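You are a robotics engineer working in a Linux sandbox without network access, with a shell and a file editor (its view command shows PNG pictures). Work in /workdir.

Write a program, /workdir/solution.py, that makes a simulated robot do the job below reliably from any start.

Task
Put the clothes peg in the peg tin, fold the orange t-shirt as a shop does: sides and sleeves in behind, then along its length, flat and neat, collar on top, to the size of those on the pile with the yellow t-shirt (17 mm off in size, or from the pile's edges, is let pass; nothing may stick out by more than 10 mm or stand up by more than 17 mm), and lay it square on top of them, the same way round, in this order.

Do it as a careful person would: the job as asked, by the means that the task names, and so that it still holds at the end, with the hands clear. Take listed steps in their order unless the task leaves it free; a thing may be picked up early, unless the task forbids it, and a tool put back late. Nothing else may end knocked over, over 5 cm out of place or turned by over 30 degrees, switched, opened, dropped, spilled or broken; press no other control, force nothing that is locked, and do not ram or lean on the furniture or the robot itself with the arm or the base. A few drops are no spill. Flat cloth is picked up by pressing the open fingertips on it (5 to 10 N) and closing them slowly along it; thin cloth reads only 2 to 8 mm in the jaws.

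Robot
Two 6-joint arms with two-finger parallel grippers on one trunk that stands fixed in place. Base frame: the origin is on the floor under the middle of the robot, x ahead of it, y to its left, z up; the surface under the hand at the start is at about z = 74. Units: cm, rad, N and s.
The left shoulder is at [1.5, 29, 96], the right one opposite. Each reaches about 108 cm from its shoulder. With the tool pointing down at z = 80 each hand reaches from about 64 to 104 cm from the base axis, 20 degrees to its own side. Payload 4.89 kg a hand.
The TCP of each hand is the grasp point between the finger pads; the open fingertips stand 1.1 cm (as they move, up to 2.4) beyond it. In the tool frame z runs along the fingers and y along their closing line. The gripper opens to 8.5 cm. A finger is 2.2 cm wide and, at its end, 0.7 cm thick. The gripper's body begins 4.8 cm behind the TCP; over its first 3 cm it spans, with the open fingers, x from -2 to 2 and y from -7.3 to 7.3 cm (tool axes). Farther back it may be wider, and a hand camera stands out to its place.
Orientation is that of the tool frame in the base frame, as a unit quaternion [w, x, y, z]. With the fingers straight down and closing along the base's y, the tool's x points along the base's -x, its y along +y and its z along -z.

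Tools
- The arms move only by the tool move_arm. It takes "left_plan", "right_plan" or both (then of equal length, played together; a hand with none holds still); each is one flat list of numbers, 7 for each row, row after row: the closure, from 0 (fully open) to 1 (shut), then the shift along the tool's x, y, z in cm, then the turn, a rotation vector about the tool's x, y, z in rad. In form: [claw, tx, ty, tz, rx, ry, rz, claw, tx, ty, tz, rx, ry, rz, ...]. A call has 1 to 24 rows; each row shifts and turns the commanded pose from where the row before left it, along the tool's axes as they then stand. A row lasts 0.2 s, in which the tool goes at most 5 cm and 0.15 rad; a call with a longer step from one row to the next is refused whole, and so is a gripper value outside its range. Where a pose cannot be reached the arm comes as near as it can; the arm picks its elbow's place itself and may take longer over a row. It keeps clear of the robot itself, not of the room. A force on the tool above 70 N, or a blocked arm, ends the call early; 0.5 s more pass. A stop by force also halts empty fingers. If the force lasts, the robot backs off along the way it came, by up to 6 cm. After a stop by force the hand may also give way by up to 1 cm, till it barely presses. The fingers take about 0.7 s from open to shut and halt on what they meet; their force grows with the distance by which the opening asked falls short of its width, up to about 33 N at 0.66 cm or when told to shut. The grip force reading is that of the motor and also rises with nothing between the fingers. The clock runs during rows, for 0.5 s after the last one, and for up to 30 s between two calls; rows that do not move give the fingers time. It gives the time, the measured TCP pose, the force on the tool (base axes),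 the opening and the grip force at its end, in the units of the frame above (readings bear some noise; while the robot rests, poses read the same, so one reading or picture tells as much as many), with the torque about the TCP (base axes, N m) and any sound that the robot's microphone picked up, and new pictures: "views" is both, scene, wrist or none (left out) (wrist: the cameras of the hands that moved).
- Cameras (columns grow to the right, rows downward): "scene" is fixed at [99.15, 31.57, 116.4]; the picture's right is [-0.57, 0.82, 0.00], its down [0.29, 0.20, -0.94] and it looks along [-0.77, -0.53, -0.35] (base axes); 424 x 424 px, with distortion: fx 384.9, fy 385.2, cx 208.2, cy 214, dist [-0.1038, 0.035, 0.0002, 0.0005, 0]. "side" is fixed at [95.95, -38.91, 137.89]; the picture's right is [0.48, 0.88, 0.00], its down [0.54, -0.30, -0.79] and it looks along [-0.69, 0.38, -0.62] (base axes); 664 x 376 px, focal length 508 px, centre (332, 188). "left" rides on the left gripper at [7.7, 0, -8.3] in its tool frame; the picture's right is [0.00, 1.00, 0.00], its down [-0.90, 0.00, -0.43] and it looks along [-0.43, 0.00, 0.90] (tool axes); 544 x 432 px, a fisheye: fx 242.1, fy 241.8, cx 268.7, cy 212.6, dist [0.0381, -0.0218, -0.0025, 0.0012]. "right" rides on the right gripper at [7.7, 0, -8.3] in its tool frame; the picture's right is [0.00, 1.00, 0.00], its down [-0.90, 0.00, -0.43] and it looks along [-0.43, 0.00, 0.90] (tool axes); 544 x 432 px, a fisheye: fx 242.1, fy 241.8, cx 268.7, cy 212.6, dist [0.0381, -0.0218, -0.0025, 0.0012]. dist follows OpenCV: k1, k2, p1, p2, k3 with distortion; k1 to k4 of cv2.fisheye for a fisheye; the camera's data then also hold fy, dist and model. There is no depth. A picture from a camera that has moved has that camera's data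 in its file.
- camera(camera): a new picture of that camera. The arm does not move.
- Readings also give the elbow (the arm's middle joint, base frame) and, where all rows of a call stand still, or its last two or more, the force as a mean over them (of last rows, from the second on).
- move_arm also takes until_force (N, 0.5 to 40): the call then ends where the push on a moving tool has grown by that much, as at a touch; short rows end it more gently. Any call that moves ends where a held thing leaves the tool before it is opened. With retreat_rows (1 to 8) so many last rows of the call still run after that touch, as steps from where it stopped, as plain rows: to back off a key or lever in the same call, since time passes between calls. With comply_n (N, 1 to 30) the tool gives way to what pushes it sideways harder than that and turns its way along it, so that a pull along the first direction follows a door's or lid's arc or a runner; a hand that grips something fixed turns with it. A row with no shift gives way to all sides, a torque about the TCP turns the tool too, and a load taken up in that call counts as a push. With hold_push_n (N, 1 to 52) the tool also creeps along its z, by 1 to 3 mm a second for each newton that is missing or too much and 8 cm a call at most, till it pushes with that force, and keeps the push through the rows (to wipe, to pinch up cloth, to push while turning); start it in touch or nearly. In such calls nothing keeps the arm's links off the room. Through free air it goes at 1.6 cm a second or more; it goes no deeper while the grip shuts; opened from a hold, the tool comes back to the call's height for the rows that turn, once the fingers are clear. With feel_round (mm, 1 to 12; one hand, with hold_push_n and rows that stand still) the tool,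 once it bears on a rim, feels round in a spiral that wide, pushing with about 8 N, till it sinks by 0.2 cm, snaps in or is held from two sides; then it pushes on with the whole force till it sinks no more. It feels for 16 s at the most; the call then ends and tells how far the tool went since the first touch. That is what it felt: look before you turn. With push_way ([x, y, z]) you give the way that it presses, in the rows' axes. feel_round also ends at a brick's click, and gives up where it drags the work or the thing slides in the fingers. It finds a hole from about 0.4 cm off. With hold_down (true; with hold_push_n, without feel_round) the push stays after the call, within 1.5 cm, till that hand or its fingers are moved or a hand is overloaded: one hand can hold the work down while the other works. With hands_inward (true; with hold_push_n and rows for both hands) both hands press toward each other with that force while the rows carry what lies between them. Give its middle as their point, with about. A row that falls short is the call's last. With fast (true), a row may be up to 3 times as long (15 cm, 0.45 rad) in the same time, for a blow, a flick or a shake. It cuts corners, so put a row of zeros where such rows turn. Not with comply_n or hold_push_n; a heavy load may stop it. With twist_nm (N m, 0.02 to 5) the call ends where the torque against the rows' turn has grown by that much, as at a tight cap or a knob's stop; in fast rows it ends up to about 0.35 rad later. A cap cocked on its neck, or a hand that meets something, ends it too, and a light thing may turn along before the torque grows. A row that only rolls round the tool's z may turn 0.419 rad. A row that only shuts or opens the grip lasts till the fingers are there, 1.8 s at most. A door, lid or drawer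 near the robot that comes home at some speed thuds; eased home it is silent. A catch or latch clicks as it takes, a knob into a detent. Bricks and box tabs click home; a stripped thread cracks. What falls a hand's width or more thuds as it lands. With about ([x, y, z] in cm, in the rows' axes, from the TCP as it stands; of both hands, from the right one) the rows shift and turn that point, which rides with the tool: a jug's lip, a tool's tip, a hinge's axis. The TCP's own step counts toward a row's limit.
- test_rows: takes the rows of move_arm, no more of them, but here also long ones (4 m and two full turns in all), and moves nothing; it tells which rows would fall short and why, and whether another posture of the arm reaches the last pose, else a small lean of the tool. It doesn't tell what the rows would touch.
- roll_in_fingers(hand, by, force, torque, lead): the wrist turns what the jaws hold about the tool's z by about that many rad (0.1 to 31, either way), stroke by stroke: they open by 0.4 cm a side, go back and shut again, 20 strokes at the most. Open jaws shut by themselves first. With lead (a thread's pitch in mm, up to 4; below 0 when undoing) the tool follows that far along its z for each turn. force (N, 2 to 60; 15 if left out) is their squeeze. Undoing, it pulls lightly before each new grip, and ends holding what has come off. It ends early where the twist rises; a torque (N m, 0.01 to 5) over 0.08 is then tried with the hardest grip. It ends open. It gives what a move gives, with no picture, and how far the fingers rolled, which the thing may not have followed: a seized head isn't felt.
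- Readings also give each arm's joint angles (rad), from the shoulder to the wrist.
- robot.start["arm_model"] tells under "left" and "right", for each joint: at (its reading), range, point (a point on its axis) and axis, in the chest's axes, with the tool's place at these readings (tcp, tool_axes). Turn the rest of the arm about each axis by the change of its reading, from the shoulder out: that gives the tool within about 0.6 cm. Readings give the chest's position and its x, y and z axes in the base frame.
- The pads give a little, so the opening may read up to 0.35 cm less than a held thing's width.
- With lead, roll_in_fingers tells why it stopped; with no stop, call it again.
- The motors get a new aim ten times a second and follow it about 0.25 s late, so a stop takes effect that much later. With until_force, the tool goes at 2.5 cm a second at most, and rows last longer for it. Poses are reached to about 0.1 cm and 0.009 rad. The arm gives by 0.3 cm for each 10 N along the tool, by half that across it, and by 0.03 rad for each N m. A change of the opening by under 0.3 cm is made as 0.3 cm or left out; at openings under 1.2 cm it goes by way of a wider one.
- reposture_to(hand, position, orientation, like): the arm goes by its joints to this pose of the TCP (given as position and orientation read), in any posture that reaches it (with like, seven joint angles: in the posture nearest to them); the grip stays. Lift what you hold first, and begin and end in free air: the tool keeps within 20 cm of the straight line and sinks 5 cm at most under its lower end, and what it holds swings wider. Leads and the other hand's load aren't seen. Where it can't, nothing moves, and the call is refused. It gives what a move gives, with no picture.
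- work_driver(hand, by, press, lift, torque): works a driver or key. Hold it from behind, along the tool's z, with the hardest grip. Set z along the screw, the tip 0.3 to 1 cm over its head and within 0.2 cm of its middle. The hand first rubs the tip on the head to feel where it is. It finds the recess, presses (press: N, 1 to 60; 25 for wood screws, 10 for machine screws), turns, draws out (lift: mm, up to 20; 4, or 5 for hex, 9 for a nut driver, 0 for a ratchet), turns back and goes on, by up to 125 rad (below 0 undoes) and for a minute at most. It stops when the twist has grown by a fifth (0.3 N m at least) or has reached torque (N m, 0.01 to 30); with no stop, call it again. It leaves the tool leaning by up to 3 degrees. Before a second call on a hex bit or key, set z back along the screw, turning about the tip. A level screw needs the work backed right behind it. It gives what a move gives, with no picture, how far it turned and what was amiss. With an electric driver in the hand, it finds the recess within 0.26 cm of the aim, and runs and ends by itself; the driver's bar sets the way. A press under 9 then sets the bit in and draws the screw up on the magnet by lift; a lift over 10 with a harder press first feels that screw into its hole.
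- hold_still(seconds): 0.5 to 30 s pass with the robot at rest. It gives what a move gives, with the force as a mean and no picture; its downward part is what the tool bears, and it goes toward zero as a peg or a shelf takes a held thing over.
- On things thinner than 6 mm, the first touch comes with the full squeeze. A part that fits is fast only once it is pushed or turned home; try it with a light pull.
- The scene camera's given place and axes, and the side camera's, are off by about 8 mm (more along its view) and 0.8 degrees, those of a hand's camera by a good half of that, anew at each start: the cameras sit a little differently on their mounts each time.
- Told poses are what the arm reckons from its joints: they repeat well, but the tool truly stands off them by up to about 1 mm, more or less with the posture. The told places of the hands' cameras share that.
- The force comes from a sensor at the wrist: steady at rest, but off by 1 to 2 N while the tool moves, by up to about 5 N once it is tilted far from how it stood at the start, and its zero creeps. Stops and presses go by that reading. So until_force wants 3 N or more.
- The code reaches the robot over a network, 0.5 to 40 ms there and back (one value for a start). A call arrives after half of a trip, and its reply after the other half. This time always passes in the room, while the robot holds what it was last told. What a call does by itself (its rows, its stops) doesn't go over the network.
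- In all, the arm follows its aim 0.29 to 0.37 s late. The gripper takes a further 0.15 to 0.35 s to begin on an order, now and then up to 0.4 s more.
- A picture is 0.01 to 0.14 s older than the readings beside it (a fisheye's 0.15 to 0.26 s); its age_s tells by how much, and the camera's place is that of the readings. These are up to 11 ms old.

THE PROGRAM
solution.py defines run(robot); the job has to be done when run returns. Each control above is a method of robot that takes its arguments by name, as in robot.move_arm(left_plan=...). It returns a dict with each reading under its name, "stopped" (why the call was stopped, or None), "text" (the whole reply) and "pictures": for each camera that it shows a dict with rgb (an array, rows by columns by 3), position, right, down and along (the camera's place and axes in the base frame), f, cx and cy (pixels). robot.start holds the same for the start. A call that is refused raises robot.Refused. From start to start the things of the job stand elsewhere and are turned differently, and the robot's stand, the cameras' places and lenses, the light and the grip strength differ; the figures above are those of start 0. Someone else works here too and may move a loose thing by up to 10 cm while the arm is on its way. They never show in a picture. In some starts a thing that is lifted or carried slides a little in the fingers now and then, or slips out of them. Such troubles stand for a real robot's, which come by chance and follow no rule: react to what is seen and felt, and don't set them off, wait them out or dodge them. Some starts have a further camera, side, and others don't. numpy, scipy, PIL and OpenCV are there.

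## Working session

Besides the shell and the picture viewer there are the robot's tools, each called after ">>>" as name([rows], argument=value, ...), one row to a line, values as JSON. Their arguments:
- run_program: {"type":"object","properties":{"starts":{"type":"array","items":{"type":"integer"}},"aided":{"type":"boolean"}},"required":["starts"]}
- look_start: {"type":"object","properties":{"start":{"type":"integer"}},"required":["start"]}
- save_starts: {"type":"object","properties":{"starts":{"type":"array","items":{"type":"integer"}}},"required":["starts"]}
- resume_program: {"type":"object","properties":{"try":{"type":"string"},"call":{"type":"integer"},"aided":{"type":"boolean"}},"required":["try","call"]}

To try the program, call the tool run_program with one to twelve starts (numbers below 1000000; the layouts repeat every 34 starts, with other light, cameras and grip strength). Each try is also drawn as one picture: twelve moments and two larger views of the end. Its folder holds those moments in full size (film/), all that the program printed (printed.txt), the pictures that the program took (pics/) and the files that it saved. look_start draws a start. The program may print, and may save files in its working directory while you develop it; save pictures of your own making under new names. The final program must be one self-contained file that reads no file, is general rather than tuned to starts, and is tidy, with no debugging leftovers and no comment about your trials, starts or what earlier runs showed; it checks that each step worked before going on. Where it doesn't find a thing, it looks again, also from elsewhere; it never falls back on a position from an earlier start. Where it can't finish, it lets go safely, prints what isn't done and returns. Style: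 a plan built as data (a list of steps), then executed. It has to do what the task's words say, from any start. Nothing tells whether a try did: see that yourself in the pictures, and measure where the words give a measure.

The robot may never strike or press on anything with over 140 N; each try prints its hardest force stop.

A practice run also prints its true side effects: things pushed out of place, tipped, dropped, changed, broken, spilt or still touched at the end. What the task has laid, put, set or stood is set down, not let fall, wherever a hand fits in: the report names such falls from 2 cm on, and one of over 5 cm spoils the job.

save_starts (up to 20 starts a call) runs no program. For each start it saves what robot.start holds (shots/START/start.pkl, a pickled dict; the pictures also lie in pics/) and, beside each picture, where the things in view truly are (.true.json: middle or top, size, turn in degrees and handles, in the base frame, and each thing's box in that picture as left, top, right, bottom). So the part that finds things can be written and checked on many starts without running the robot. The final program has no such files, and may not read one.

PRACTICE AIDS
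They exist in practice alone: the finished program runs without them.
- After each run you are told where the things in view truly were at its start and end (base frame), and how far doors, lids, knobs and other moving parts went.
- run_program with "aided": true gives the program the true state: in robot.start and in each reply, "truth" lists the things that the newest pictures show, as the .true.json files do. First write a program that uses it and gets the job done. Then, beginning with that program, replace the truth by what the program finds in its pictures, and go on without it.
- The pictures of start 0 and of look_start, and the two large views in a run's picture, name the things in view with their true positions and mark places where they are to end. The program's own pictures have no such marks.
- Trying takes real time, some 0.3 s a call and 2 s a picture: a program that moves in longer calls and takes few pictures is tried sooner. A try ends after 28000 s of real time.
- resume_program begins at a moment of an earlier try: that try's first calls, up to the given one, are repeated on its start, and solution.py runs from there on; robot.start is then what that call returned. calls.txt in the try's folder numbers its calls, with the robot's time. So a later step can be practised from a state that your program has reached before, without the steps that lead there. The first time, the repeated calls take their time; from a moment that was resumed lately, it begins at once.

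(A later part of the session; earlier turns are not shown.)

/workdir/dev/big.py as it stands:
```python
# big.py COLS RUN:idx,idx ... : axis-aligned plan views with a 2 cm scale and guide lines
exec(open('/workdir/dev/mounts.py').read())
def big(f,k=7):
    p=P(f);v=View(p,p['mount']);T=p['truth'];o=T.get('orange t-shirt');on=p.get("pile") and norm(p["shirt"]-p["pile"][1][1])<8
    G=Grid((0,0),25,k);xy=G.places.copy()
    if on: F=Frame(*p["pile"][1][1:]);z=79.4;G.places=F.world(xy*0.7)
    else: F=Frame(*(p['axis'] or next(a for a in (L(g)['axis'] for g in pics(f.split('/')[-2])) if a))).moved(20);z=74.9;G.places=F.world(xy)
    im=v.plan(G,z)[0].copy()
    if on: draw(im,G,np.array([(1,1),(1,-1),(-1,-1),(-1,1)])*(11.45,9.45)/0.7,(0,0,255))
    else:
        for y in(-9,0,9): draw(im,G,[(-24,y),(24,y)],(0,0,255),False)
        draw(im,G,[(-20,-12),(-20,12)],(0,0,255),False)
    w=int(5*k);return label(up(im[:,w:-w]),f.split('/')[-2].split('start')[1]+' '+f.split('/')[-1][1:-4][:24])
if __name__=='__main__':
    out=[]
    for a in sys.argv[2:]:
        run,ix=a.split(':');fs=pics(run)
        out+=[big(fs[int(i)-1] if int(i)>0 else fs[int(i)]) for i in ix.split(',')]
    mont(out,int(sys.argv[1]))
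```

>>> run_program(starts=[581,582,585,588,589,591,592,595,596,600,601,605], aided=true)

```text
start 581: the program ran to its end; ended at 396 s after 212 calls; force stops 0; side effects: none; picture: runs/054_start581/film.png
truly, at the start (base frame, cm): clothes peg middle [37.1, -3.5, 74.8], turned -150.0 degrees; peg tin top [38.3, 18.6, 74.4], turned -89.0 degrees; orange t-shirt middle [53.2, -20.3, 77.2], its own corners (two of the hem, then the upper outer ends) [[45.7, -17.7, 74.1], [52.8, -19.7, 74.1], [54.0, -31.3, 74.1], [51.1, -11.1, 74.1]], the middle of its top edge [60.1, -25.6, 74.5], 20% lying open; peg tin middle [38.3, 18.6, 76.0], turned -89.0 degrees; folded yellow t-shirt middle [67.0, 0.2, 77.1], turned -76.0 degrees; folded blue t-shirt middle [68.0, 1.5, 75.0], turned -78.0 degrees; mug middle [60.0, 43.0, 80.7], turned -70.0 degrees; miniature television middle [63.5, -56.0, 76.7], turned -86.0 degrees; miniature window shade middle [71.3, -54.0, 75.4], turned -88.0 degrees; kettle switch middle [74.3, 42.3, 79.8], turned to 0.0 degrees (shut 0.0, open 14.0); miniature fireplace middle [79.2, -54.0, 81.5], turned -84.0 degrees; kettle lid middle [84.0, 47.5, 97.5], turned to -0.0 degrees (shut 0.0, open 82.0); miniature canvas middle [63.5, -65.5, 75.3], turned -90.0 degrees
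truly, at the end (base frame, cm): clothes peg middle [38.3, 18.6, 75.2], turned 136.0 degrees; peg tin top [38.3, 18.6, 74.4], turned -89.0 degrees; orange t-shirt middle [62.5, -0.9, 79.5], its own corners (two of the hem, then the upper outer ends) [[69.7, 5.7, 78.5], [69.0, -3.6, 78.3], [64.9, 3.0, 79.7], [68.5, -1.8, 79.9]], the middle of its top edge [74.7, 0.8, 78.3], 27% lying open; folded yellow t-shirt middle [67.0, 0.2, 77.1], turned -76.0 degrees; folded blue t-shirt middle [68.0, 1.5, 75.0], turned -78.0 degrees; miniature television middle [63.5, -56.0, 76.7], turned -86.0 degrees; miniature window shade middle [71.3, -54.0, 75.4], turned -88.0 degrees; miniature fireplace middle [79.3, -54.9, 81.5], turned -85.0 degrees; kettle switch middle [74.3, 42.3, 79.8], turned to 0.0 degrees (shut 0.0, open 14.0); peg tin middle [38.3, 18.6, 76.0], turned -89.0 degrees; mug middle [60.0, 43.0, 80.7], turned -70.0 degrees; kettle middle [84.0, 44.7, 87.4], turned -90.0 degrees; miniature canvas middle [63.5, -65.5, 75.3], turned -90.0 degrees; kettle lid middle [84.0, 47.5, 97.5], turned to -0.0 degrees (shut 0.0, open 82.0)
truly, parts that move: kettle switch turns from 0 (shut) to 14 (open) degrees: 0 at the start, 0 to 0 on the way, 0 at the end; kettle lid turns from 0 (shut) to 82 (open) degrees: -0 at the start, -0 to -0 on the way, -0 at the end
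landed [9.2, 9.0] [13.9, 12.1]
Could not have the shirt lie flat and square: the result is not as it should be.
Not done: have the shirt lie flat and square.
x -15.1..8.6 y -10.5..9.7 size 23.7x20.2
relief [80.7, 81.1, 81.4]

start 582: the program ran to its end; ended at 350 s after 190 calls; force stops 0; side effects: none; picture: runs/054_start582/film.png
truly, at the start (base frame, cm): clothes peg middle [59.5, -7.7, 74.8], turned 80.0 degrees; peg tin top [61.4, 18.2, 74.4], turned -97.0 degrees; orange t-shirt middle [76.0, -21.2, 77.2], its own corners (two of the hem, then the upper outer ends) [[68.5, -23.8, 74.1], [75.3, -21.1, 74.1], [83.4, -29.4, 74.1], [68.7, -15.3, 74.1]], the middle of its top edge [84.7, -21.2, 74.5], 21% lying open; peg tin middle [61.4, 18.2, 76.0], turned -97.0 degrees; folded yellow t-shirt middle [84.4, 7.4, 77.1], turned -104.0 degrees; folded blue t-shirt middle [85.3, 7.3, 75.0], turned -106.0 degrees
truly, at the end (base frame, cm): clothes peg middle [61.4, 18.4, 75.2], turned 129.0 degrees; peg tin top [61.4, 18.2, 74.4], turned -97.0 degrees; orange t-shirt middle [82.9, 8.2, 79.4], its own corners (two of the hem, then the upper outer ends) [[93.2, 12.9, 78.3], [88.0, 3.1, 78.8], [87.3, 7.5, 79.5], [90.5, 9.5, 79.8]], the middle of its top edge [94.9, 4.5, 78.3], 31% lying open; folded yellow t-shirt middle [84.4, 7.4, 77.1], turned -104.0 degrees; folded blue t-shirt middle [85.3, 7.3, 75.0], turned -106.0 degrees; peg tin middle [61.4, 18.2, 76.0], turned -97.0 degrees; mug middle [85.0, 43.0, 80.7], turned -70.0 degrees; kettle switch middle [99.3, 42.3, 79.8], turned to 0.0 degrees (shut 0.0, open 14.0); kettle lid middle [109.1, 47.5, 97.5], turned to -0.0 degrees (shut 0.0, open 82.0); kettle middle [109.0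, 44.7, 87.4], turned -90.0 degrees
truly, parts that move: kettle switch turns from 0 (shut) to 14 (open) degrees: 0 at the start, 0 to 0 on the way, 0 at the end; kettle lid turns from 0 (shut) to 82 (open) degrees: -0 at the start, -0 to -0 on the way, -0 at the end
landed [10.6, 8.4] [12.8, 13.4]
landed [9.7, 10.1] [13.2, 13.0]
Done.
x -12.1..11.5 y -10.7..10.5 size 23.6x21.2
relief [80.6, 81.1, 81.1]

start 585: the program ran to its end; ended at 269 s after 145 calls; force stops 0; side effects: none; picture: runs/054_start585/film.png
truly, at the start (base frame, cm): clothes peg middle [47.0, -4.2, 74.8], turned 56.0 degrees; peg tin top [41.3, 8.9, 74.4], turned -73.0 degrees; orange t-shirt middle [50.5, -25.5, 77.2], its own corners (two of the hem, then the upper outer ends) [[42.7, -24.1, 74.1], [49.9, -25.0, 74.1], [53.0, -36.2, 74.1], [46.9, -16.7, 74.1]], the middle of its top edge [58.1, -29.6, 74.5], 20% lying open; folded yellow t-shirt middle [66.5, 0.8, 77.1], turned -94.0 degrees; mug middle [65.0, 33.0, 80.7], turned -70.0 degrees; folded blue t-shirt middle [67.5, 0.7, 75.0], turned -97.0 degrees; peg tin middle [41.3, 8.9, 76.0], turned -73.0 degrees; kettle switch middle [79.3, 32.3, 79.8], turned to 0.0 degrees (shut 0.0, open 14.0); miniature television middle [68.5, -66.0, 76.7], turned -86.0 degrees; kettle lid middle [89.1, 37.5, 97.5], turned to -0.0 degrees (shut 0.0, open 82.0); miniature fireplace middle [84.2, -64.0, 81.5], turned -84.0 degrees; miniature window shade middle [76.3, -64.0, 75.4], turned -88.0 degrees; kettle middle [89.0, 34.7, 87.4], turned -90.0 degrees; mug middle [65.0, 49.0, 80.7], turned -120.0 degrees
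truly, at the end (base frame, cm): clothes peg middle [41.3, 8.9, 75.2], turned -28.0 degrees; peg tin top [41.3, 8.9, 74.4], turned -73.0 degrees; orange t-shirt middle [53.1, -36.8, 75.5], its own corners (two of the hem, then the upper outer ends) [[41.5, -39.5, 74.6], [44.5, -48.6, 74.2], [53.5, -31.8, 75.8], [51.3, -34.3, 74.5]], the middle of its top edge [43.7, -41.0, 74.2], 27% lying open; peg tin middle [41.3, 8.9, 76.0], turned -73.0 degrees; mug middle [65.0, 33.0, 80.7], turned -70.0 degrees; miniature canvas middle [68.5, -75.5, 75.3], turned -90.0 degrees; miniature television middle [68.5, -66.0, 76.7], turned -86.0 degrees; folded yellow t-shirt middle [66.5, 0.8, 77.1], turned -94.0 degrees; folded blue t-shirt middle [67.5, 0.7, 75.0], turned -97.0 degrees; miniature cabinet middle [76.5, -78.0, 76.8], turned -86.0 degrees; miniature window shade middle [76.3, -64.0, 75.4], turned -88.0 degrees; kettle switch middle [79.3, 32.3, 79.8], turned to 0.0 degrees (shut 0.0, open 14.0); miniature fireplace middle [84.2, -64.0, 81.5], turned -84.0 degrees; kettle lid middle [89.1, 37.5, 97.5], turned to -0.0 degrees (shut 0.0, open 82.0); miniature bookshelf middle [83.8, -79.0, 75.4], turned -90.0 degrees
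truly, parts that move: kettle switch turns from 0 (shut) to 14 (open) degrees: 0 at the start, 0 to 0 on the way, 0 at the end; kettle lid turns from 0 (shut) to 82 (open) degrees: -0 at the start, -0 to -0 on the way, -0 at the end
Could not fold the shirt along its length: the result is not as it should be.
Not done: fold the shirt along its length; bring the pile within reach; lay the shirt on the pile; have the shirt lie flat and square.

start 588: the program ran to its end; ended at 343 s after 185 calls; force stops 0; side effects: none; picture: runs/054_start588/film.png
truly, at the start (base frame, cm): clothes peg middle [66.1, 1.0, 74.8], turned 25.0 degrees; peg tin top [67.4, 14.4, 74.4], turned -85.0 degrees; orange t-shirt middle [72.0, -23.3, 77.2], its own corners (two of the hem, then the upper outer ends) [[64.3, -21.4, 74.1], [71.4, -22.7, 74.1], [73.8, -34.2, 74.1], [69.0, -14.3, 74.1]], the middle of its top edge [79.3, -27.9, 74.5], 20% lying open; peg tin middle [67.4, 14.4, 76.0], turned -85.0 degrees
truly, at the end (base frame, cm): clothes peg middle [67.7, 14.0, 75.2], turned -40.0 degrees; peg tin top [67.4, 14.4, 74.4], turned -85.0 degrees; orange t-shirt middle [89.4, 3.9, 79.5], its own corners (two of the hem, then the upper outer ends) [[98.5, 5.4, 78.7], [96.0, -0.2, 79.4], [92.0, 7.0, 79.0], [91.5, 1.4, 80.9]], the middle of its top edge [101.2, 2.1, 78.3], 27% lying open; folded yellow t-shirt middle [90.8, 3.7, 77.1], turned -96.0 degrees; folded blue t-shirt middle [91.8, 3.5, 75.0], turned -98.0 degrees; peg tin middle [67.4, 14.4, 76.0], turned -85.0 degrees; mug middle [90.0, 38.0, 80.7], turned -70.0 degrees; kettle switch middle [104.3, 37.3, 79.8], turned to 0.0 degrees (shut 0.0, open 14.0); kettle lid middle [114.0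, 42.5, 97.5], turned to -0.0 degrees (shut 0.0, open 82.0); kettle middle [114.0, 39.7, 87.4], turned -90.0 degrees
truly, parts that move: kettle switch turns from 0 (shut) to 14 (open) degrees: 0 at the start, 0 to 0 on the way, 0 at the end; kettle lid turns from 0 (shut) to 82 (open) degrees: -0 at the start, -0 to -0 on the way, -0 at the end
landed [8.7, 8.4] [13.4, 11.9]
Done.
x -11.8..11.2 y -9.6..9.3 size 23.0x18.9
relief [80.2, 80.7, 80.8]

start 589: the program ran to its end; ended at 405 s after 212 calls; force stops 0; side effects: none; picture: runs/054_start589/film.png
truly, at the start (base frame, cm): clothes peg middle [40.9, -8.9, 74.8], turned 6.0 degrees; peg tin top [40.5, 6.6, 74.4], turned -97.0 degrees; orange t-shirt middle [54.5, -25.4, 77.2], its own corners (two of the hem, then the upper outer ends) [[46.6, -25.8, 74.1], [53.8, -25.1, 74.1], [59.3, -35.4, 74.1], [49.1, -17.7, 74.1]], the middle of its top edge [62.9, -27.8, 74.5], 21% lying open; folded yellow t-shirt middle [63.3, -3.2, 77.1], turned -64.0 degrees; folded blue t-shirt middle [64.0, -2.7, 75.0], turned -67.0 degrees; peg tin middle [40.5, 6.6, 76.0], turned -97.0 degrees; mug middle [65.0, 33.0, 80.7], turned -70.0 degrees; kettle switch middle [79.3, 32.3, 79.8], turned to 0.0 degrees (shut 0.0, open 14.0); miniature television middle [68.5, -66.0, 76.7], turned -86.0 degrees
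truly, at the end (base frame, cm): clothes peg middle [40.7, 6.4, 75.2], turned -51.0 degrees; peg tin top [40.5, 6.6, 74.4], turned -97.0 degrees; orange t-shirt middle [62.5, -3.9, 79.6], its own corners (two of the hem, then the upper outer ends) [[68.6, 2.8, 79.0], [70.1, -2.5, 79.0], [64.9, 1.0, 79.8], [69.7, -4.9, 80.0]], the middle of its top edge [74.6, -1.6, 78.3], 28% lying open; folded yellow t-shirt middle [63.3, -3.2, 77.1], turned -64.0 degrees; folded blue t-shirt middle [64.0, -2.7, 75.0], turned -67.0 degrees; mug middle [65.0, 49.0, 80.7], turned -120.0 degrees; mug middle [65.0, 33.0, 80.7], turned -70.0 degrees; peg tin middle [40.5, 6.6, 76.0], turned -97.0 degrees; teaspoon middle [64.0, 61.0, 76.7], turned 170.0 degrees; kettle switch middle [79.3, 32.3, 79.8], turned to 0.0 degrees (shut 0.0, open 14.0); kettle lid middle [89.0, 37.5, 97.5], turned to -0.0 degrees (shut 0.0, open 82.0); kettle middle [89.0, 34.7, 87.4], turned -90.0 degrees
truly, parts that move: kettle switch turns from 0 (shut) to 14 (open) degrees: 0 at the start, 0 to 0 on the way, 0 at the end; kettle lid turns from 0 (shut) to 82 (open) degrees: -0 at the start, -0 to -0 on the way, -0 at the end
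landed [9.4, 8.0] [13.0, 12.7]
landed [9.4, 8.7] [13.1, 12.6]
Done.
x -12.4..12.0 y -10.3..9.3 size 24.3x19.6
relief [81.0, 81.3, 81.3]

start 591: the program ran to its end; ended at 316 s after 171 calls; force stops 0; side effects: none; picture: runs/054_start591/film.png
truly, at the start (base frame, cm): clothes peg middle [43.3, 3.2, 74.8], turned 161.0 degrees; peg tin top [42.3, 16.1, 74.4], turned -100.0 degrees; orange t-shirt middle [55.1, -11.4, 77.2], its own corners (two of the hem, then the upper outer ends) [[47.2, -11.6, 74.1], [54.5, -11.0, 74.1], [59.8, -21.4, 74.1], [49.9, -3.5, 74.1]], the middle of its top edge [63.4, -13.9, 74.5], 21% lying open; mug middle [65.0, 43.0, 80.7], turned -70.0 degrees; miniature fireplace middle [84.2, -54.0, 81.5], turned -84.0 degrees; miniature television middle [68.5, -56.0, 76.7], turned -86.0 degrees; kettle switch middle [79.3, 42.3, 79.8], turned to 0.0 degrees (shut 0.0, open 14.0); miniature window shade middle [76.3, -54.0, 75.4], turned -88.0 degrees; folded yellow t-shirt middle [70.4, 9.4, 77.1], turned -76.0 degrees; kettle lid middle [89.1, 47.5, 97.5], turned to -0.0 degrees (shut 0.0, open 82.0); folded blue t-shirt middle [71.4, 10.6, 75.0], turned -79.0 degrees; kettle middle [89.0, 44.7, 87.4], turned -90.0 degrees; peg tin middle [42.3, 16.1, 76.0], turned -100.0 degrees; miniature canvas middle [68.5, -65.5, 75.3], turned -90.0 degrees; miniature window wall middle [92.4, -61.5, 82.1], turned -90.0 degrees; miniature cabinet middle [76.5, -68.0, 76.8], turned -86.0 degrees
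truly, at the end (base frame, cm): clothes peg middle [42.5, 16.0, 75.2], turned 125.0 degrees; peg tin top [42.3, 16.1, 74.4], turned -100.0 degrees; orange t-shirt middle [68.2, 8.8, 79.6], its own corners (two of the hem, then the upper outer ends) [[76.1, 12.6, 78.8], [76.2, 7.6, 79.0], [68.5, 13.6, 79.1], [73.0, 4.1, 80.2]], the middle of its top edge [80.3, 12.4, 78.3], 26% lying open; folded yellow t-shirt middle [70.4, 9.4, 77.1], turned -76.0 degrees; folded blue t-shirt middle [71.4, 10.6, 75.0], turned -79.0 degrees; kettle switch middle [79.3, 42.3, 79.8], turned to 0.0 degrees (shut 0.0, open 14.0); mug middle [65.0, 43.0, 80.7], turned -70.0 degrees; kettle lid middle [89.1, 47.5, 97.5], turned to -0.0 degrees (shut 0.0, open 82.0); kettle middle [89.0, 44.7, 87.4], turned -90.0 degrees; peg tin middle [42.3, 16.1, 76.0], turned -100.0 degrees; kettle base middle [89.0, 47.8, 77.1], turned -90.0 degrees; miniature television middle [68.5, -56.0, 76.7], turned -86.0 degrees; miniature window shade middle [76.3, -54.0, 75.4], turned -88.0 degrees; miniature fireplace middle [84.2, -54.0, 81.5], turned -84.0 degrees
truly, parts that move: kettle switch turns from 0 (shut) to 14 (open) degrees: 0 at the start, 0 to 0 on the way, 0 at the end; kettle lid turns from 0 (shut) to 82 (open) degrees: -0 at the start, -0 to -0 on the way, -0 at the end
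landed [7.8, 7.8] [12.5, 12.8]
Done.
x -12.2..11.2 y -8.9..9.0 size 23.4x17.9
relief [80.9, 81.3, 81.3]

start 592: the program ran to its end; ended at 332 s after 182 calls; force stops 0; side effects: none; picture: runs/054_start592/film.png
truly, at the start (base frame, cm): clothes peg middle [55.6, 8.0, 74.8], turned 27.0 degrees; peg tin top [52.4, 19.4, 74.4], turned -85.0 degrees; orange t-shirt middle [66.3, -24.9, 77.2], its own corners (two of the hem, then the upper outer ends) [[58.8, -22.3, 74.1], [65.8, -24.3, 74.1], [67.2, -35.9, 74.1], [64.2, -15.7, 74.1]], the middle of its top edge [73.2, -30.1, 74.5], 21% lying open; peg tin middle [52.4, 19.4, 76.0], turned -85.0 degrees; mug middle [75.0, 43.0, 80.7], turned -70.0 degrees; folded yellow t-shirt middle [78.2, 6.4, 77.1], turned -79.0 degrees; folded blue t-shirt middle [79.2, 7.6, 75.0], turned -82.0 degrees
truly, at the end (base frame, cm): clothes peg middle [52.5, 19.3, 75.2], turned -40.0 degrees; peg tin top [52.4, 19.4, 74.4], turned -85.0 degrees; orange t-shirt middle [75.9, 5.9, 79.6], its own corners (two of the hem, then the upper outer ends) [[84.0, 9.8, 78.5], [83.2, 4.9, 79.1], [75.0, 10.1, 79.9], [81.3, 3.0, 80.5]], the middle of its top edge [88.2, 7.9, 78.3], 27% lying open; folded yellow t-shirt middle [78.1, 6.4, 77.1], turned -79.0 degrees; folded blue t-shirt middle [79.2, 7.6, 75.0], turned -82.0 degrees; kettle switch middle [89.3, 42.3, 79.8], turned to 0.0 degrees (shut 0.0, open 14.0); mug middle [75.0, 43.0, 80.7], turned -70.0 degrees; peg tin middle [52.4, 19.4, 76.0], turned -85.0 degrees; kettle lid middle [99.1, 47.5, 97.5], turned to -0.0 degrees (shut 0.0, open 82.0); kettle middle [99.0, 44.7, 87.4], turned -90.0 degrees; miniature television middle [78.5, -56.0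, 76.7], turned -86.0 degrees; kettle base middle [99.0, 47.8, 77.1], turned -90.0 degrees
truly, parts that move: kettle switch turns from 0 (shut) to 14 (open) degrees: 0 at the start, 0 to 0 on the way, 0 at the end; kettle lid turns from 0 (shut) to 82 (open) degrees: -0 at the start, -0 to -0 on the way, -0 at the end
landed [9.0, 8.2] [13.1, 13.1]
Done.
x -12.4..10.7 y -9.3..9.3 size 23.1x18.6
relief [80.8, 81.3, 81.5]

start 595: the program ran to its end; ended at 347 s after 192 calls; force stops 0; side effects: none; picture: runs/054_start595/film.png
truly, at the start (base frame, cm): clothes peg middle [47.0, -8.2, 74.8], turned 47.0 degrees; peg tin top [49.4, 13.5, 74.4], turned -88.0 degrees; orange t-shirt middle [51.3, -21.6, 77.2], its own corners (two of the hem, then the upper outer ends) [[43.5, -22.9, 74.1], [50.6, -21.3, 74.1], [57.3, -30.9, 74.1], [45.0, -14.6, 74.1]], the middle of its top edge [59.9, -23.0, 74.5], 20% lying open; folded yellow t-shirt middle [74.2, 2.0, 77.1], turned -89.0 degrees; peg tin middle [49.4, 13.5, 76.0], turned -88.0 degrees; folded blue t-shirt middle [75.2, 2.4, 75.0], turned -92.0 degrees; miniature television middle [73.5, -61.0, 76.7], turned -86.0 degrees; miniature window shade middle [81.3, -59.0, 75.4], turned -88.0 degrees; mug middle [70.0, 38.0, 80.7], turned -70.0 degrees; miniature fireplace middle [89.2, -59.0, 81.5], turned -84.0 degrees; miniature canvas middle [73.5, -70.5, 75.3], turned -90.0 degrees; kettle switch middle [84.3, 37.3, 79.8], turned to 0.0 degrees (shut 0.0, open 14.0); miniature cabinet middle [81.5, -73.0, 76.8], turned -86.0 degrees
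truly, at the end (base frame, cm): clothes peg middle [49.5, 13.4, 75.2], turned -43.0 degrees; peg tin top [49.4, 13.5, 74.4], turned -88.0 degrees; orange t-shirt middle [73.3, 2.7, 79.5], its own corners (two of the hem, then the upper outer ends) [[80.0, 3.3, 79.8], [82.3, 2.1, 78.8], [77.0, 5.0, 79.8], [77.8, 5.9, 80.9]], the middle of its top edge [85.0, 1.0, 78.3], 28% lying open; folded yellow t-shirt middle [74.2, 2.0, 77.1], turned -89.0 degrees; folded blue t-shirt middle [75.2, 2.4, 75.0], turned -92.0 degrees; kettle switch middle [84.3, 37.3, 79.8], turned to 0.0 degrees (shut 0.0, open 14.0); peg tin middle [49.4, 13.5, 76.0], turned -88.0 degrees; mug middle [70.0, 38.0, 80.7], turned -70.0 degrees; kettle lid middle [94.0, 42.5, 97.5], turned to -0.0 degrees (shut 0.0, open 82.0); kettle middle [94.0, 39.7, 87.4], turned -90.0 degrees; miniature television middle [73.5, -61.0, 76.7], turned -86.0 degrees; kettle base middle [94.0, 42.8, 77.1], turned -90.0 degrees; miniature window shade middle [81.3, -59.0, 75.4], turned -88.0 degrees; miniature fireplace middle [89.2, -59.0, 81.5], turned -84.0 degrees
truly, parts that move: kettle switch turns from 0 (shut) to 14 (open) degrees: 0 at the start, 0 to 0 on the way, 0 at the end; kettle lid turns from 0 (shut) to 82 (open) degrees: -0 at the start, -0 to -0 on the way, -0 at the end
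landed [8.5, 10.4] [13.2, 12.4]
landed [9.5, 9.5] [13.4, 12.4]
Done.
x -11.2..11.3 y -10.4..10.3 size 22.5x20.8
relief [80.7, 81.3, 81.4]

start 596: the program ran to its end; ended at 314 s after 172 calls; force stops 0; side effects: none; picture: runs/054_start596/film.png
truly, at the start (base frame, cm): clothes peg middle [47.7, 4.5, 74.8], turned -36.0 degrees; peg tin top [43.6, 17.0, 74.4], turned -104.0 degrees; orange t-shirt middle [51.9, -21.3, 77.2], its own corners (two of the hem, then the upper outer ends) [[44.0, -22.1, 74.1], [51.2, -20.9, 74.1], [57.3, -30.9, 74.1], [46.0, -13.9, 74.1]], the middle of its top edge [60.3, -23.1, 74.5], 21% lying open; peg tin middle [43.6, 17.0, 76.0], turned -104.0 degrees; folded yellow t-shirt middle [71.5, 9.0, 77.1], turned -79.0 degrees; miniature television middle [68.5, -56.0, 76.7], turned -86.0 degrees; folded blue t-shirt middle [72.6, 10.2, 75.0], turned -82.0 degrees; miniature fireplace middle [84.2, -54.0, 81.5], turned -84.0 degrees; miniature window shade middle [76.3, -54.0, 75.4], turned -88.0 degrees; mug middle [65.0, 43.0, 80.7], turned -70.0 degrees
truly, at the end (base frame, cm): clothes peg middle [43.6, 16.9, 75.2], turned -59.0 degrees; peg tin top [43.6, 17.0, 74.4], turned -104.0 degrees; orange t-shirt middle [68.9, 8.4, 79.7], its own corners (two of the hem, then the upper outer ends) [[76.8, 11.8, 79.0], [78.5, 5.9, 79.4], [69.3, 11.9, 79.5], [67.9, 7.1, 80.1]], the middle of its top edge [81.0, 10.1, 78.3], 26% lying open; folded yellow t-shirt middle [71.5, 9.0, 77.1], turned -79.0 degrees; folded blue t-shirt middle [72.6, 10.2, 75.0], turned -82.0 degrees; kettle switch middle [79.3, 42.3, 79.8], turned to 0.0 degrees (shut 0.0, open 14.0); mug middle [65.0, 43.0, 80.7],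 turned -70.0 degrees; kettle lid middle [89.1, 47.5, 97.5], turned to -0.0 degrees (shut 0.0, open 82.0); kettle middle [89.0, 44.7, 87.4], turned -90.0 degrees; peg tin middle [43.6, 17.0, 76.0], turned -104.0 degrees; kettle base middle [89.0, 47.8, 77.1], turned -90.0 degrees; miniature television middle [68.5, -56.0, 76.7], turned -86.0 degrees; miniature fireplace middle [84.2, -54.0, 81.5], turned -84.0 degrees; miniature window shade middle [76.3, -54.0, 75.4], turned -88.0 degrees
truly, parts that move: kettle switch turns from 0 (shut) to 14 (open) degrees: 0 at the start, 0 to 0 on the way, 0 at the end; kettle lid turns from 0 (shut) to 82 (open) degrees: -0 at the start, -0 to -0 on the way, -0 at the end
landed [8.2, 8.4] [13.8, 13.3]
Done.
x -12.6..10.1 y -9.6..9.3 size 22.7x19.0
relief [81.1, 81.7, 81.7]

start 600: the program ran to its end; ended at 359 s after 198 calls; force stops 0; side effects: none; picture: runs/054_start600/film.png
truly, at the start (base frame, cm): clothes peg middle [43.6, -3.8, 74.8], turned -66.0 degrees; peg tin top [39.0, 14.7, 74.4], turned -92.0 degrees; orange t-shirt middle [52.3, -23.2, 77.2], its own corners (two of the hem, then the upper outer ends) [[45.2, -26.7, 74.1], [51.6, -23.1, 74.1], [60.7, -30.5, 74.1], [44.3, -18.2, 74.1]], the middle of its top edge [60.9, -22.1, 74.5], 21% lying open; folded yellow t-shirt middle [65.2, 1.9, 77.1], turned -67.0 degrees; folded blue t-shirt middle [66.0, 2.7, 75.0], turned -70.0 degrees; peg tin middle [39.0, 14.7, 76.0], turned -92.0 degrees; miniature television middle [63.5, -61.0, 76.7], turned -86.0 degrees; mug middle [60.0, 38.0, 80.7], turned -70.0 degrees; miniature window shade middle [71.3, -59.0, 75.4], turned -88.0 degrees; miniature fireplace middle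 [79.2, -59.0, 81.5], turned -84.0 degrees; kettle switch middle [74.3, 37.3, 79.8], turned to 0.0 degrees (shut 0.0, open 14.0)
truly, at the end (base frame, cm): clothes peg middle [39.1, 14.8, 75.2], turned -45.0 degrees; peg tin top [39.0, 14.7, 74.4], turned -92.0 degrees; orange t-shirt middle [63.3, 1.4, 79.6], its own corners (two of the hem, then the upper outer ends) [[70.2, 4.9, 78.6], [70.1, 0.4, 78.4], [66.4, 6.4, 79.5], [70.4, 5.2, 79.4]], the middle of its top edge [75.3, 3.4, 78.3], 29% lying open; folded yellow t-shirt middle [65.2, 1.9, 77.1], turned -67.0 degrees; folded blue t-shirt middle [66.0, 2.7, 75.0], turned -70.0 degrees; kettle switch middle [74.3, 37.3, 79.8], turned to 0.0 degrees (shut 0.0, open 14.0); mug middle [60.0, 38.0, 80.7], turned -70.0 degrees; peg tin middle [39.0, 14.7, 76.0], turned -92.0 degrees; kettle lid middle [84.1, 42.5, 97.5], turned to -0.0 degrees (shut 0.0, open 82.0); kettle middle [84.0, 39.7, 87.4], turned -90.0 degrees; miniature television middle [63.5, -61.0, 76.7], turned -86.0 degrees; miniature window shade middle [71.3, -59.0, 75.4], turned -88.0 degrees; miniature fireplace middle [79.2, -59.0, 81.5], turned -84.0 degrees; kettle base middle [84.0, 42.8, 77.1], turned -90.0 degrees
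truly, parts that move: kettle switch turns from 0 (shut) to 14 (open) degrees: 0 at the start, 0 to 0 on the way, 0 at the end; kettle lid turns from 0 (shut) to 82 (open) degrees: -0 at the start, -0 to -0 on the way, -0 at the end
landed [9.0, 10.6] [13.0, 12.1]
landed [9.6, 10.0] [12.9, 12.5]
Could not have the shirt lie flat and square: the result is not as it should be.
Not done: have the shirt lie flat and square.
x -13.4..11.0 y -10.9..10.9 size 24.3x21.7
relief [80.8, 81.2, 81.4]

start 601: the program ran to its end; ended at 396 s after 221 calls; force stops 0; side effects: none; picture: runs/054_start601/film.png
truly, at the start (base frame, cm): clothes peg middle [35.5, 6.8, 74.8], turned -45.0 degrees; peg tin top [36.9, 18.3, 74.4], turned -103.0 degrees; orange t-shirt middle [55.2, -22.1, 77.2], its own corners (two of the hem, then the upper outer ends) [[47.3, -22.6, 74.1], [54.5, -21.8, 74.1], [60.2, -32.0, 74.1], [49.7, -14.5, 74.1]], the middle of its top edge [63.6, -24.4, 74.5], 21% lying open; peg tin middle [36.9, 18.3, 76.0], turned -103.0 degrees; folded yellow t-shirt middle [59.3, 2.1, 77.1], turned -79.0 degrees; mug middle [60.0, 43.0, 80.7], turned -70.0 degrees; folded blue t-shirt middle [60.4, 3.4, 75.0], turned -81.0 degrees; miniature television middle [63.5, -56.0, 76.7], turned -86.0 degrees; miniature window shade middle [71.3, -54.0, 75.4], turned -88.0 degrees; miniature fireplace middle [79.2, -54.0, 81.5], turned -84.0 degrees; kettle switch middle [74.3, 42.3, 79.8], turned to 0.0 degrees (shut 0.0, open 14.0); kettle lid middle [84.0, 47.5, 97.5], turned to -0.0 degrees (shut 0.0, open 82.0)
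truly, at the end (base frame, cm): clothes peg middle [37.4, 17.8, 75.2], turned -59.0 degrees; peg tin top [36.9, 18.3, 74.4], turned -103.0 degrees; orange t-shirt middle [59.3, 2.1, 79.5], its own corners (two of the hem, then the upper outer ends) [[67.3, 5.1, 79.1], [67.9, -1.5, 78.5], [64.1, 5.3, 79.3], [67.3, 0.4, 79.9]], the middle of its top edge [70.6, 3.8, 78.3], 27% lying open; folded yellow t-shirt middle [59.3, 2.1, 77.1], turned -79.0 degrees; folded blue t-shirt middle [60.4, 3.4, 75.0], turned -81.0 degrees; peg tin middle [36.9, 18.3, 76.0], turned -103.0 degrees; miniature television middle [63.6, -56.0, 76.7], turned -87.0 degrees; mug middle [60.0, 43.0, 80.7], turned -70.0 degrees; kettle switch middle [74.3, 42.3, 79.8], turned to 0.0 degrees (shut 0.0, open 14.0); miniature window shade middle [71.3, -54.0, 75.4], turned -88.0 degrees; miniature fireplace middle [79.2, -54.0, 81.5], turned -84.0 degrees; kettle middle [84.0, 44.7, 87.4], turned -90.0 degrees; kettle lid middle [84.0, 47.5, 97.5], turned to -0.0 degrees (shut 0.0, open 82.0)
truly, parts that move: kettle switch turns from 0 (shut) to 14 (open) degrees: 0 at the start, 0 to 0 on the way, 0 at the end; kettle lid turns from 0 (shut) to 82 (open) degrees: -0 at the start, -0 to -0 on the way, -0 at the end
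landed [7.9, 9.2] [14.3, 13.7]
landed [8.6, 9.1] [14.1, 13.3]
Done.
x -11.0..12.0 y -10.4..9.8 size 22.9x20.2
relief [80.9, 81.3, 81.3]

start 605: the program ran to its end; ended at 336 s after 182 calls; force stops 0; side effects: none; picture: runs/054_start605/film.png
truly, at the start (base frame, cm): clothes peg middle [40.1, -7.0, 74.8], turned 16.0 degrees; peg tin top [35.9, 12.5, 74.4], turned -97.0 degrees; orange t-shirt middle [45.7, -29.6, 77.2], its own corners (two of the hem, then the upper outer ends) [[37.8, -29.1, 74.1], [45.1, -29.2, 74.1], [49.5, -40.0, 74.1], [41.2, -21.3, 74.1]], the middle of its top edge [53.8, -32.8, 74.5], 21% lying open; folded yellow t-shirt middle [62.7, 5.2, 77.1], turned -82.0 degrees; folded blue t-shirt middle [63.8, 6.2, 75.0], turned -85.0 degrees; kettle switch middle [74.3, 37.3, 79.8], turned to 0.0 degrees (shut 0.0, open 14.0); mug middle [60.0, 38.0, 80.7], turned -70.0 degrees; peg tin middle [35.9, 12.5, 76.0], turned -97.0 degrees; kettle lid middle [84.0, 42.5, 97.5], turned to -0.0 degrees (shut 0.0, open 82.0); miniature television middle [63.5, -61.0, 76.7], turned -86.0 degrees; kettle middle [84.0, 39.7, 87.4], turned -90.0 degrees; miniature window shade middle [71.3, -59.0, 75.4], turned -88.0 degrees; miniature fireplace middle [79.2, -59.0, 81.5], turned -84.0 degrees
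truly, at the end (base frame, cm): clothes peg middle [35.9, 12.7, 75.2], turned -51.0 degrees; peg tin top [35.9, 12.5, 74.4], turned -97.0 degrees; orange t-shirt middle [62.7, 4.8, 79.6], its own corners (two of the hem, then the upper outer ends) [[70.9, 12.3, 78.3], [69.2, 2.2, 78.6], [64.1, 7.9, 79.5], [66.8, 2.5, 81.0]], the middle of its top edge [74.9, 5.3, 77.4], 28% lying open; folded yellow t-shirt middle [62.7, 5.2, 77.1], turned -82.0 degrees; folded blue t-shirt middle [63.8, 6.2, 75.0], turned -85.0 degrees; kettle switch middle [74.3, 37.3, 79.8], turned to 0.0 degrees (shut 0.0, open 14.0); mug middle [60.0, 38.0, 80.7], turned -70.0 degrees; kettle lid middle [84.0, 42.5, 97.5], turned to -0.0 degrees (shut 0.0, open 82.0); kettle middle [84.0, 39.7, 87.4], turned -90.0 degrees; peg tin middle [35.9, 12.5, 76.0], turned -97.0 degrees; kettle base middle [84.0, 42.8, 77.1], turned -90.0 degrees; miniature television middle [63.5, -61.0, 76.7], turned -86.0 degrees
truly, parts that move: kettle switch turns from 0 (shut) to 14 (open) degrees: 0 at the start, 0 to 0 on the way, 0 at the end; kettle lid turns from 0 (shut) to 82 (open) degrees: -0 at the start, -0 to -0 on the way, -0 at the end
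landed [9.0, 8.8] [13.4, 13.0]
Done.
x -11.2..12.7 y -10.4..9.1 size 23.8x19.5
relief [81.1, 81.3, 81.4]
```

```bash
cd /workdir; cat dev/fin.py; python3 dev/fin.py 054; for d in runs/054_*; do m=$(grep MEASURE $d/log.txt | head -1); [ -n "$m" ] && echo "${d:14} ${m:8}"; done; python3 dev/corr.py 054 | cut -c1-200
```

```text
# fin.py BATCH... : strip before the length fold and final packet
exec(open('/workdir/dev/big.py').read().split("if __name__")[0])
out=[]
for d in sum((sorted(glob.glob(f'/workdir/runs/{a}*')) for a in sys.argv[1:]),[]):
    run=d.split('/')[-1];fs=pics(run);r=[f for f in fs if 'relief' in f]
    if not r: continue
    p=P(r[-1]);q=P(r[-2]);F=Frame(*p['pile'][1][1:]);G=Grid((0,0),14.5,13);xy=G.places.copy();G.places=F.world(xy)
    ims=[View(a,a['mount']).plan(G,79.3)[0] for a in(p,q)];s=[F.local(View(a,a['mount']).position[:2])[1] for a in(p,q)]
    im=np.where(((xy[...,1]>0)==(s[0]>s[1]))[...,None],ims[0],ims[1]);G.places=xy;draw(im,G,np.array([(1,1),(1,-1),(-1,-1),(-1,1)])*(11.45,9.45),(0,0,255))
    out.append(label(up(im[:,25:-25]),run))
mont(out,min(6,len(out)))
581 x -15.1..8.6 y -10.5..9.7 size 23.7x20.2 | L [8.1, 8.4, 9.2, 9.7, 6.9] R [8.7, 10.2, 10.4, 10.3, 7.1] back [-12.9, -14.4, -14.6] front [8.6, 7.3]
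582 x -12.1..11.5 y -10.7..10.5 size 23.6x21.2 | L [9.7, 10.1, 10.2, 10.4, 10.2] R [9.2, 9.6, 10.2, 10.5, 10.7] back [-11.5, -12.1, -12.0] front [11.4, 11.5]
588 x -11.8..11.2 y -9.6..9.3 size 23.0x18.9 | L [8.8, 8.9, 9.2, 9.2, 9.0] R [8.8, 9.0, 9.5, 9.2, 8.9] back [-10.6, -11.6, -11.7] front [11.2, 10.9]
589 x -12.4..12.0 y -10.3..9.3 size 24.3x19.6 | L [8.2, 8.7, 8.9, 8.9, 8.5] R [8.5, 8.9, 9.1, 9.8, 10.3] back [-10.4, -11.5, -12.3] front [12.0, 11.0]
591 x -12.2..11.2 y -8.9..9.0 size 23.4x17.9 | L [8.3, 8.7, 8.8, 8.9, 8.3] R [8.3, 8.5, 8.9, 8.5, 8.0] back [-11.9, -12.2, -12.0] front [10.5, 11.2]
592 x -12.4..10.7 y -9.3..9.3 size 23.1x18.6 | L [8.8, 9.0, 9.2, 9.2, 9.3] R [9.0, 9.1, 9.1, 8.7, 8.3] back [-11.8, -12.1, -12.2] front [10.7, 10.5]
595 x -11.2..11.3 y -10.4..10.3 size 22.5x20.8 | L [8.7, 9.4, 9.8, 10.1, 10.0] R [7.6, 8.4, 9.3, 9.6, 10.3] back [-10.9, -10.9, -11.1] front [11.3, 10.8]
596 x -12.6..10.1 y -9.6..9.3 size 22.7x19.0 | L [9.0, 9.0, 8.8, 8.5, 7.6] R [8.3, 8.8, 9.0, 9.4, 9.3] back [-12.2, -12.5, -12.4] front [10.1, 9.9]
600 x -13.4..11.0 y -10.9..10.9 size 24.3x21.7 | L [9.8, 9.7, 10.0, 10.6, 10.7] R [6.7, 8.6, 10.0, 10.7, 9.6] back [-11.3, -12.7, -11.3] front [11.0, 9.7]
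601 x -11.0..12.0 y -10.4..9.8 size 22.9x20.2 | L [8.3, 8.5, 8.7, 9.6, 9.6] R [7.1, 8.3, 9.1, 9.9, 10.3] back [-10.9, -10.6, -10.2] front [12.0, 11.7]
605 x -11.2..12.7 y -10.4..9.1 size 23.8x19.5 | L [8.8, 8.8, 8.9, 9.1, 8.9] R [8.5, 9.3, 9.7, 10.1, 10.3] back [-9.1, -10.4, -10.9] front [12.7, 11.5]
054 581 reach [24.7 24.6] [22.1 21.8] strip [8.3 8.5] neck -0.2 -0.2 -1.6 final [ 9.7 10.5] w 20.2 (+3.4) W [16.5 18.8 19.7 16.9] mid [-0.2 -0.8 -0.6  0.5]
054 582 reach [18.  21.7] [17.9 21.1] strip [9.2 9.2] neck -0.8 -0.5 -0.5 final [10.3 10.8] w 21.1 (+2.7) W [18.8 19.8 20.5 20.9] mid [ 0.3  0.3 -0.  -0.2]
054 588 reach [19.2 21.7] [19.3 20.6] strip [8.7 8.3] neck -0.3 -0.2 -0.5 final [9.2 9.6] w 18.7 (+1.8) W [17.8 18.2 18.6 18.2] mid [-0.1 -0.1 -0.2 -0.1]
054 589 reach [24. 23.] [21.9 21.4] strip [9.5 8. ] neck -0.5 -0.6 -3.7 final [ 9.3 10.3] w 19.6 (+2.1) W [16.9 18.  18.4 19.2] mid [-0.2 -0.1 -0.1 -0.7]
054 591 reach [24.3 24.1] [21.6 21.4] strip [7.8 7.9] neck 0.2 -0.1 0.5 final [8.9 9. ] w 17.9 (+2.3) W [16.8 17.3 17.6 16.6] mid [ 0.1  0.1 -0.   0.1]
054 592 reach [24.8 24.1] [21.8 21.7] strip [9.1 7.9] neck -0.3 0.1 -0.4 final [9.4 9.3] w 18.7 (+1.7) W [17.7 18.2 18.1 17.9] mid [-0.   0.1  0.2  0.5]
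054 595 reach [19.5 22.2] [18.1 19.5] strip [9.7 9.1] neck -0.5 -0.8 -1.7 final [10.2 10.7] w 20.9 (+2.2) W [16.1 17.7 19.3 20.3] mid [ 0.4  0.1  0.2 -0.1]
054 596 reach [20.9 23.1] [19.3 20.9] strip [9.2 8. ] neck -0.5 0.2 -0.7 final [9.2 9.7] w 18.9 (+1.6) W [17.5 17.8 18.3 17.3] mid [ 0.2 -0.1 -0.6 -0.8]
054 600 reach [19.1 23.8] [17.2 21.4] strip [10.3  8.6] neck -0.9 -1.2 -2.5 final [10.9 10.8] w 21.6 (+2.8) W [16.5 18.9 20.4 21.2] mid [1.5 0.3 0.1 0.2]
054 601 reach [24.9 24. ] [21.9 20.9] strip [7.9 8.1] neck -0.6 -0.9 -0.3 final [10.  10.3] w 20.3 (+4.3) W [15.1 16.8 18.8 20.1] mid [ 0.6  0.2 -0.2 -0.2]
054 605 reach [20.2 21.7] [19.7 20.4] strip [9.1 9. ] neck -0.1 0.4 -1.7 final [ 9.1 10.4] w 19.5 (+1.4) W [17.3 18.1 19.  19.2] mid [ 0.2 -0.2 -0.4 -0.5]
```

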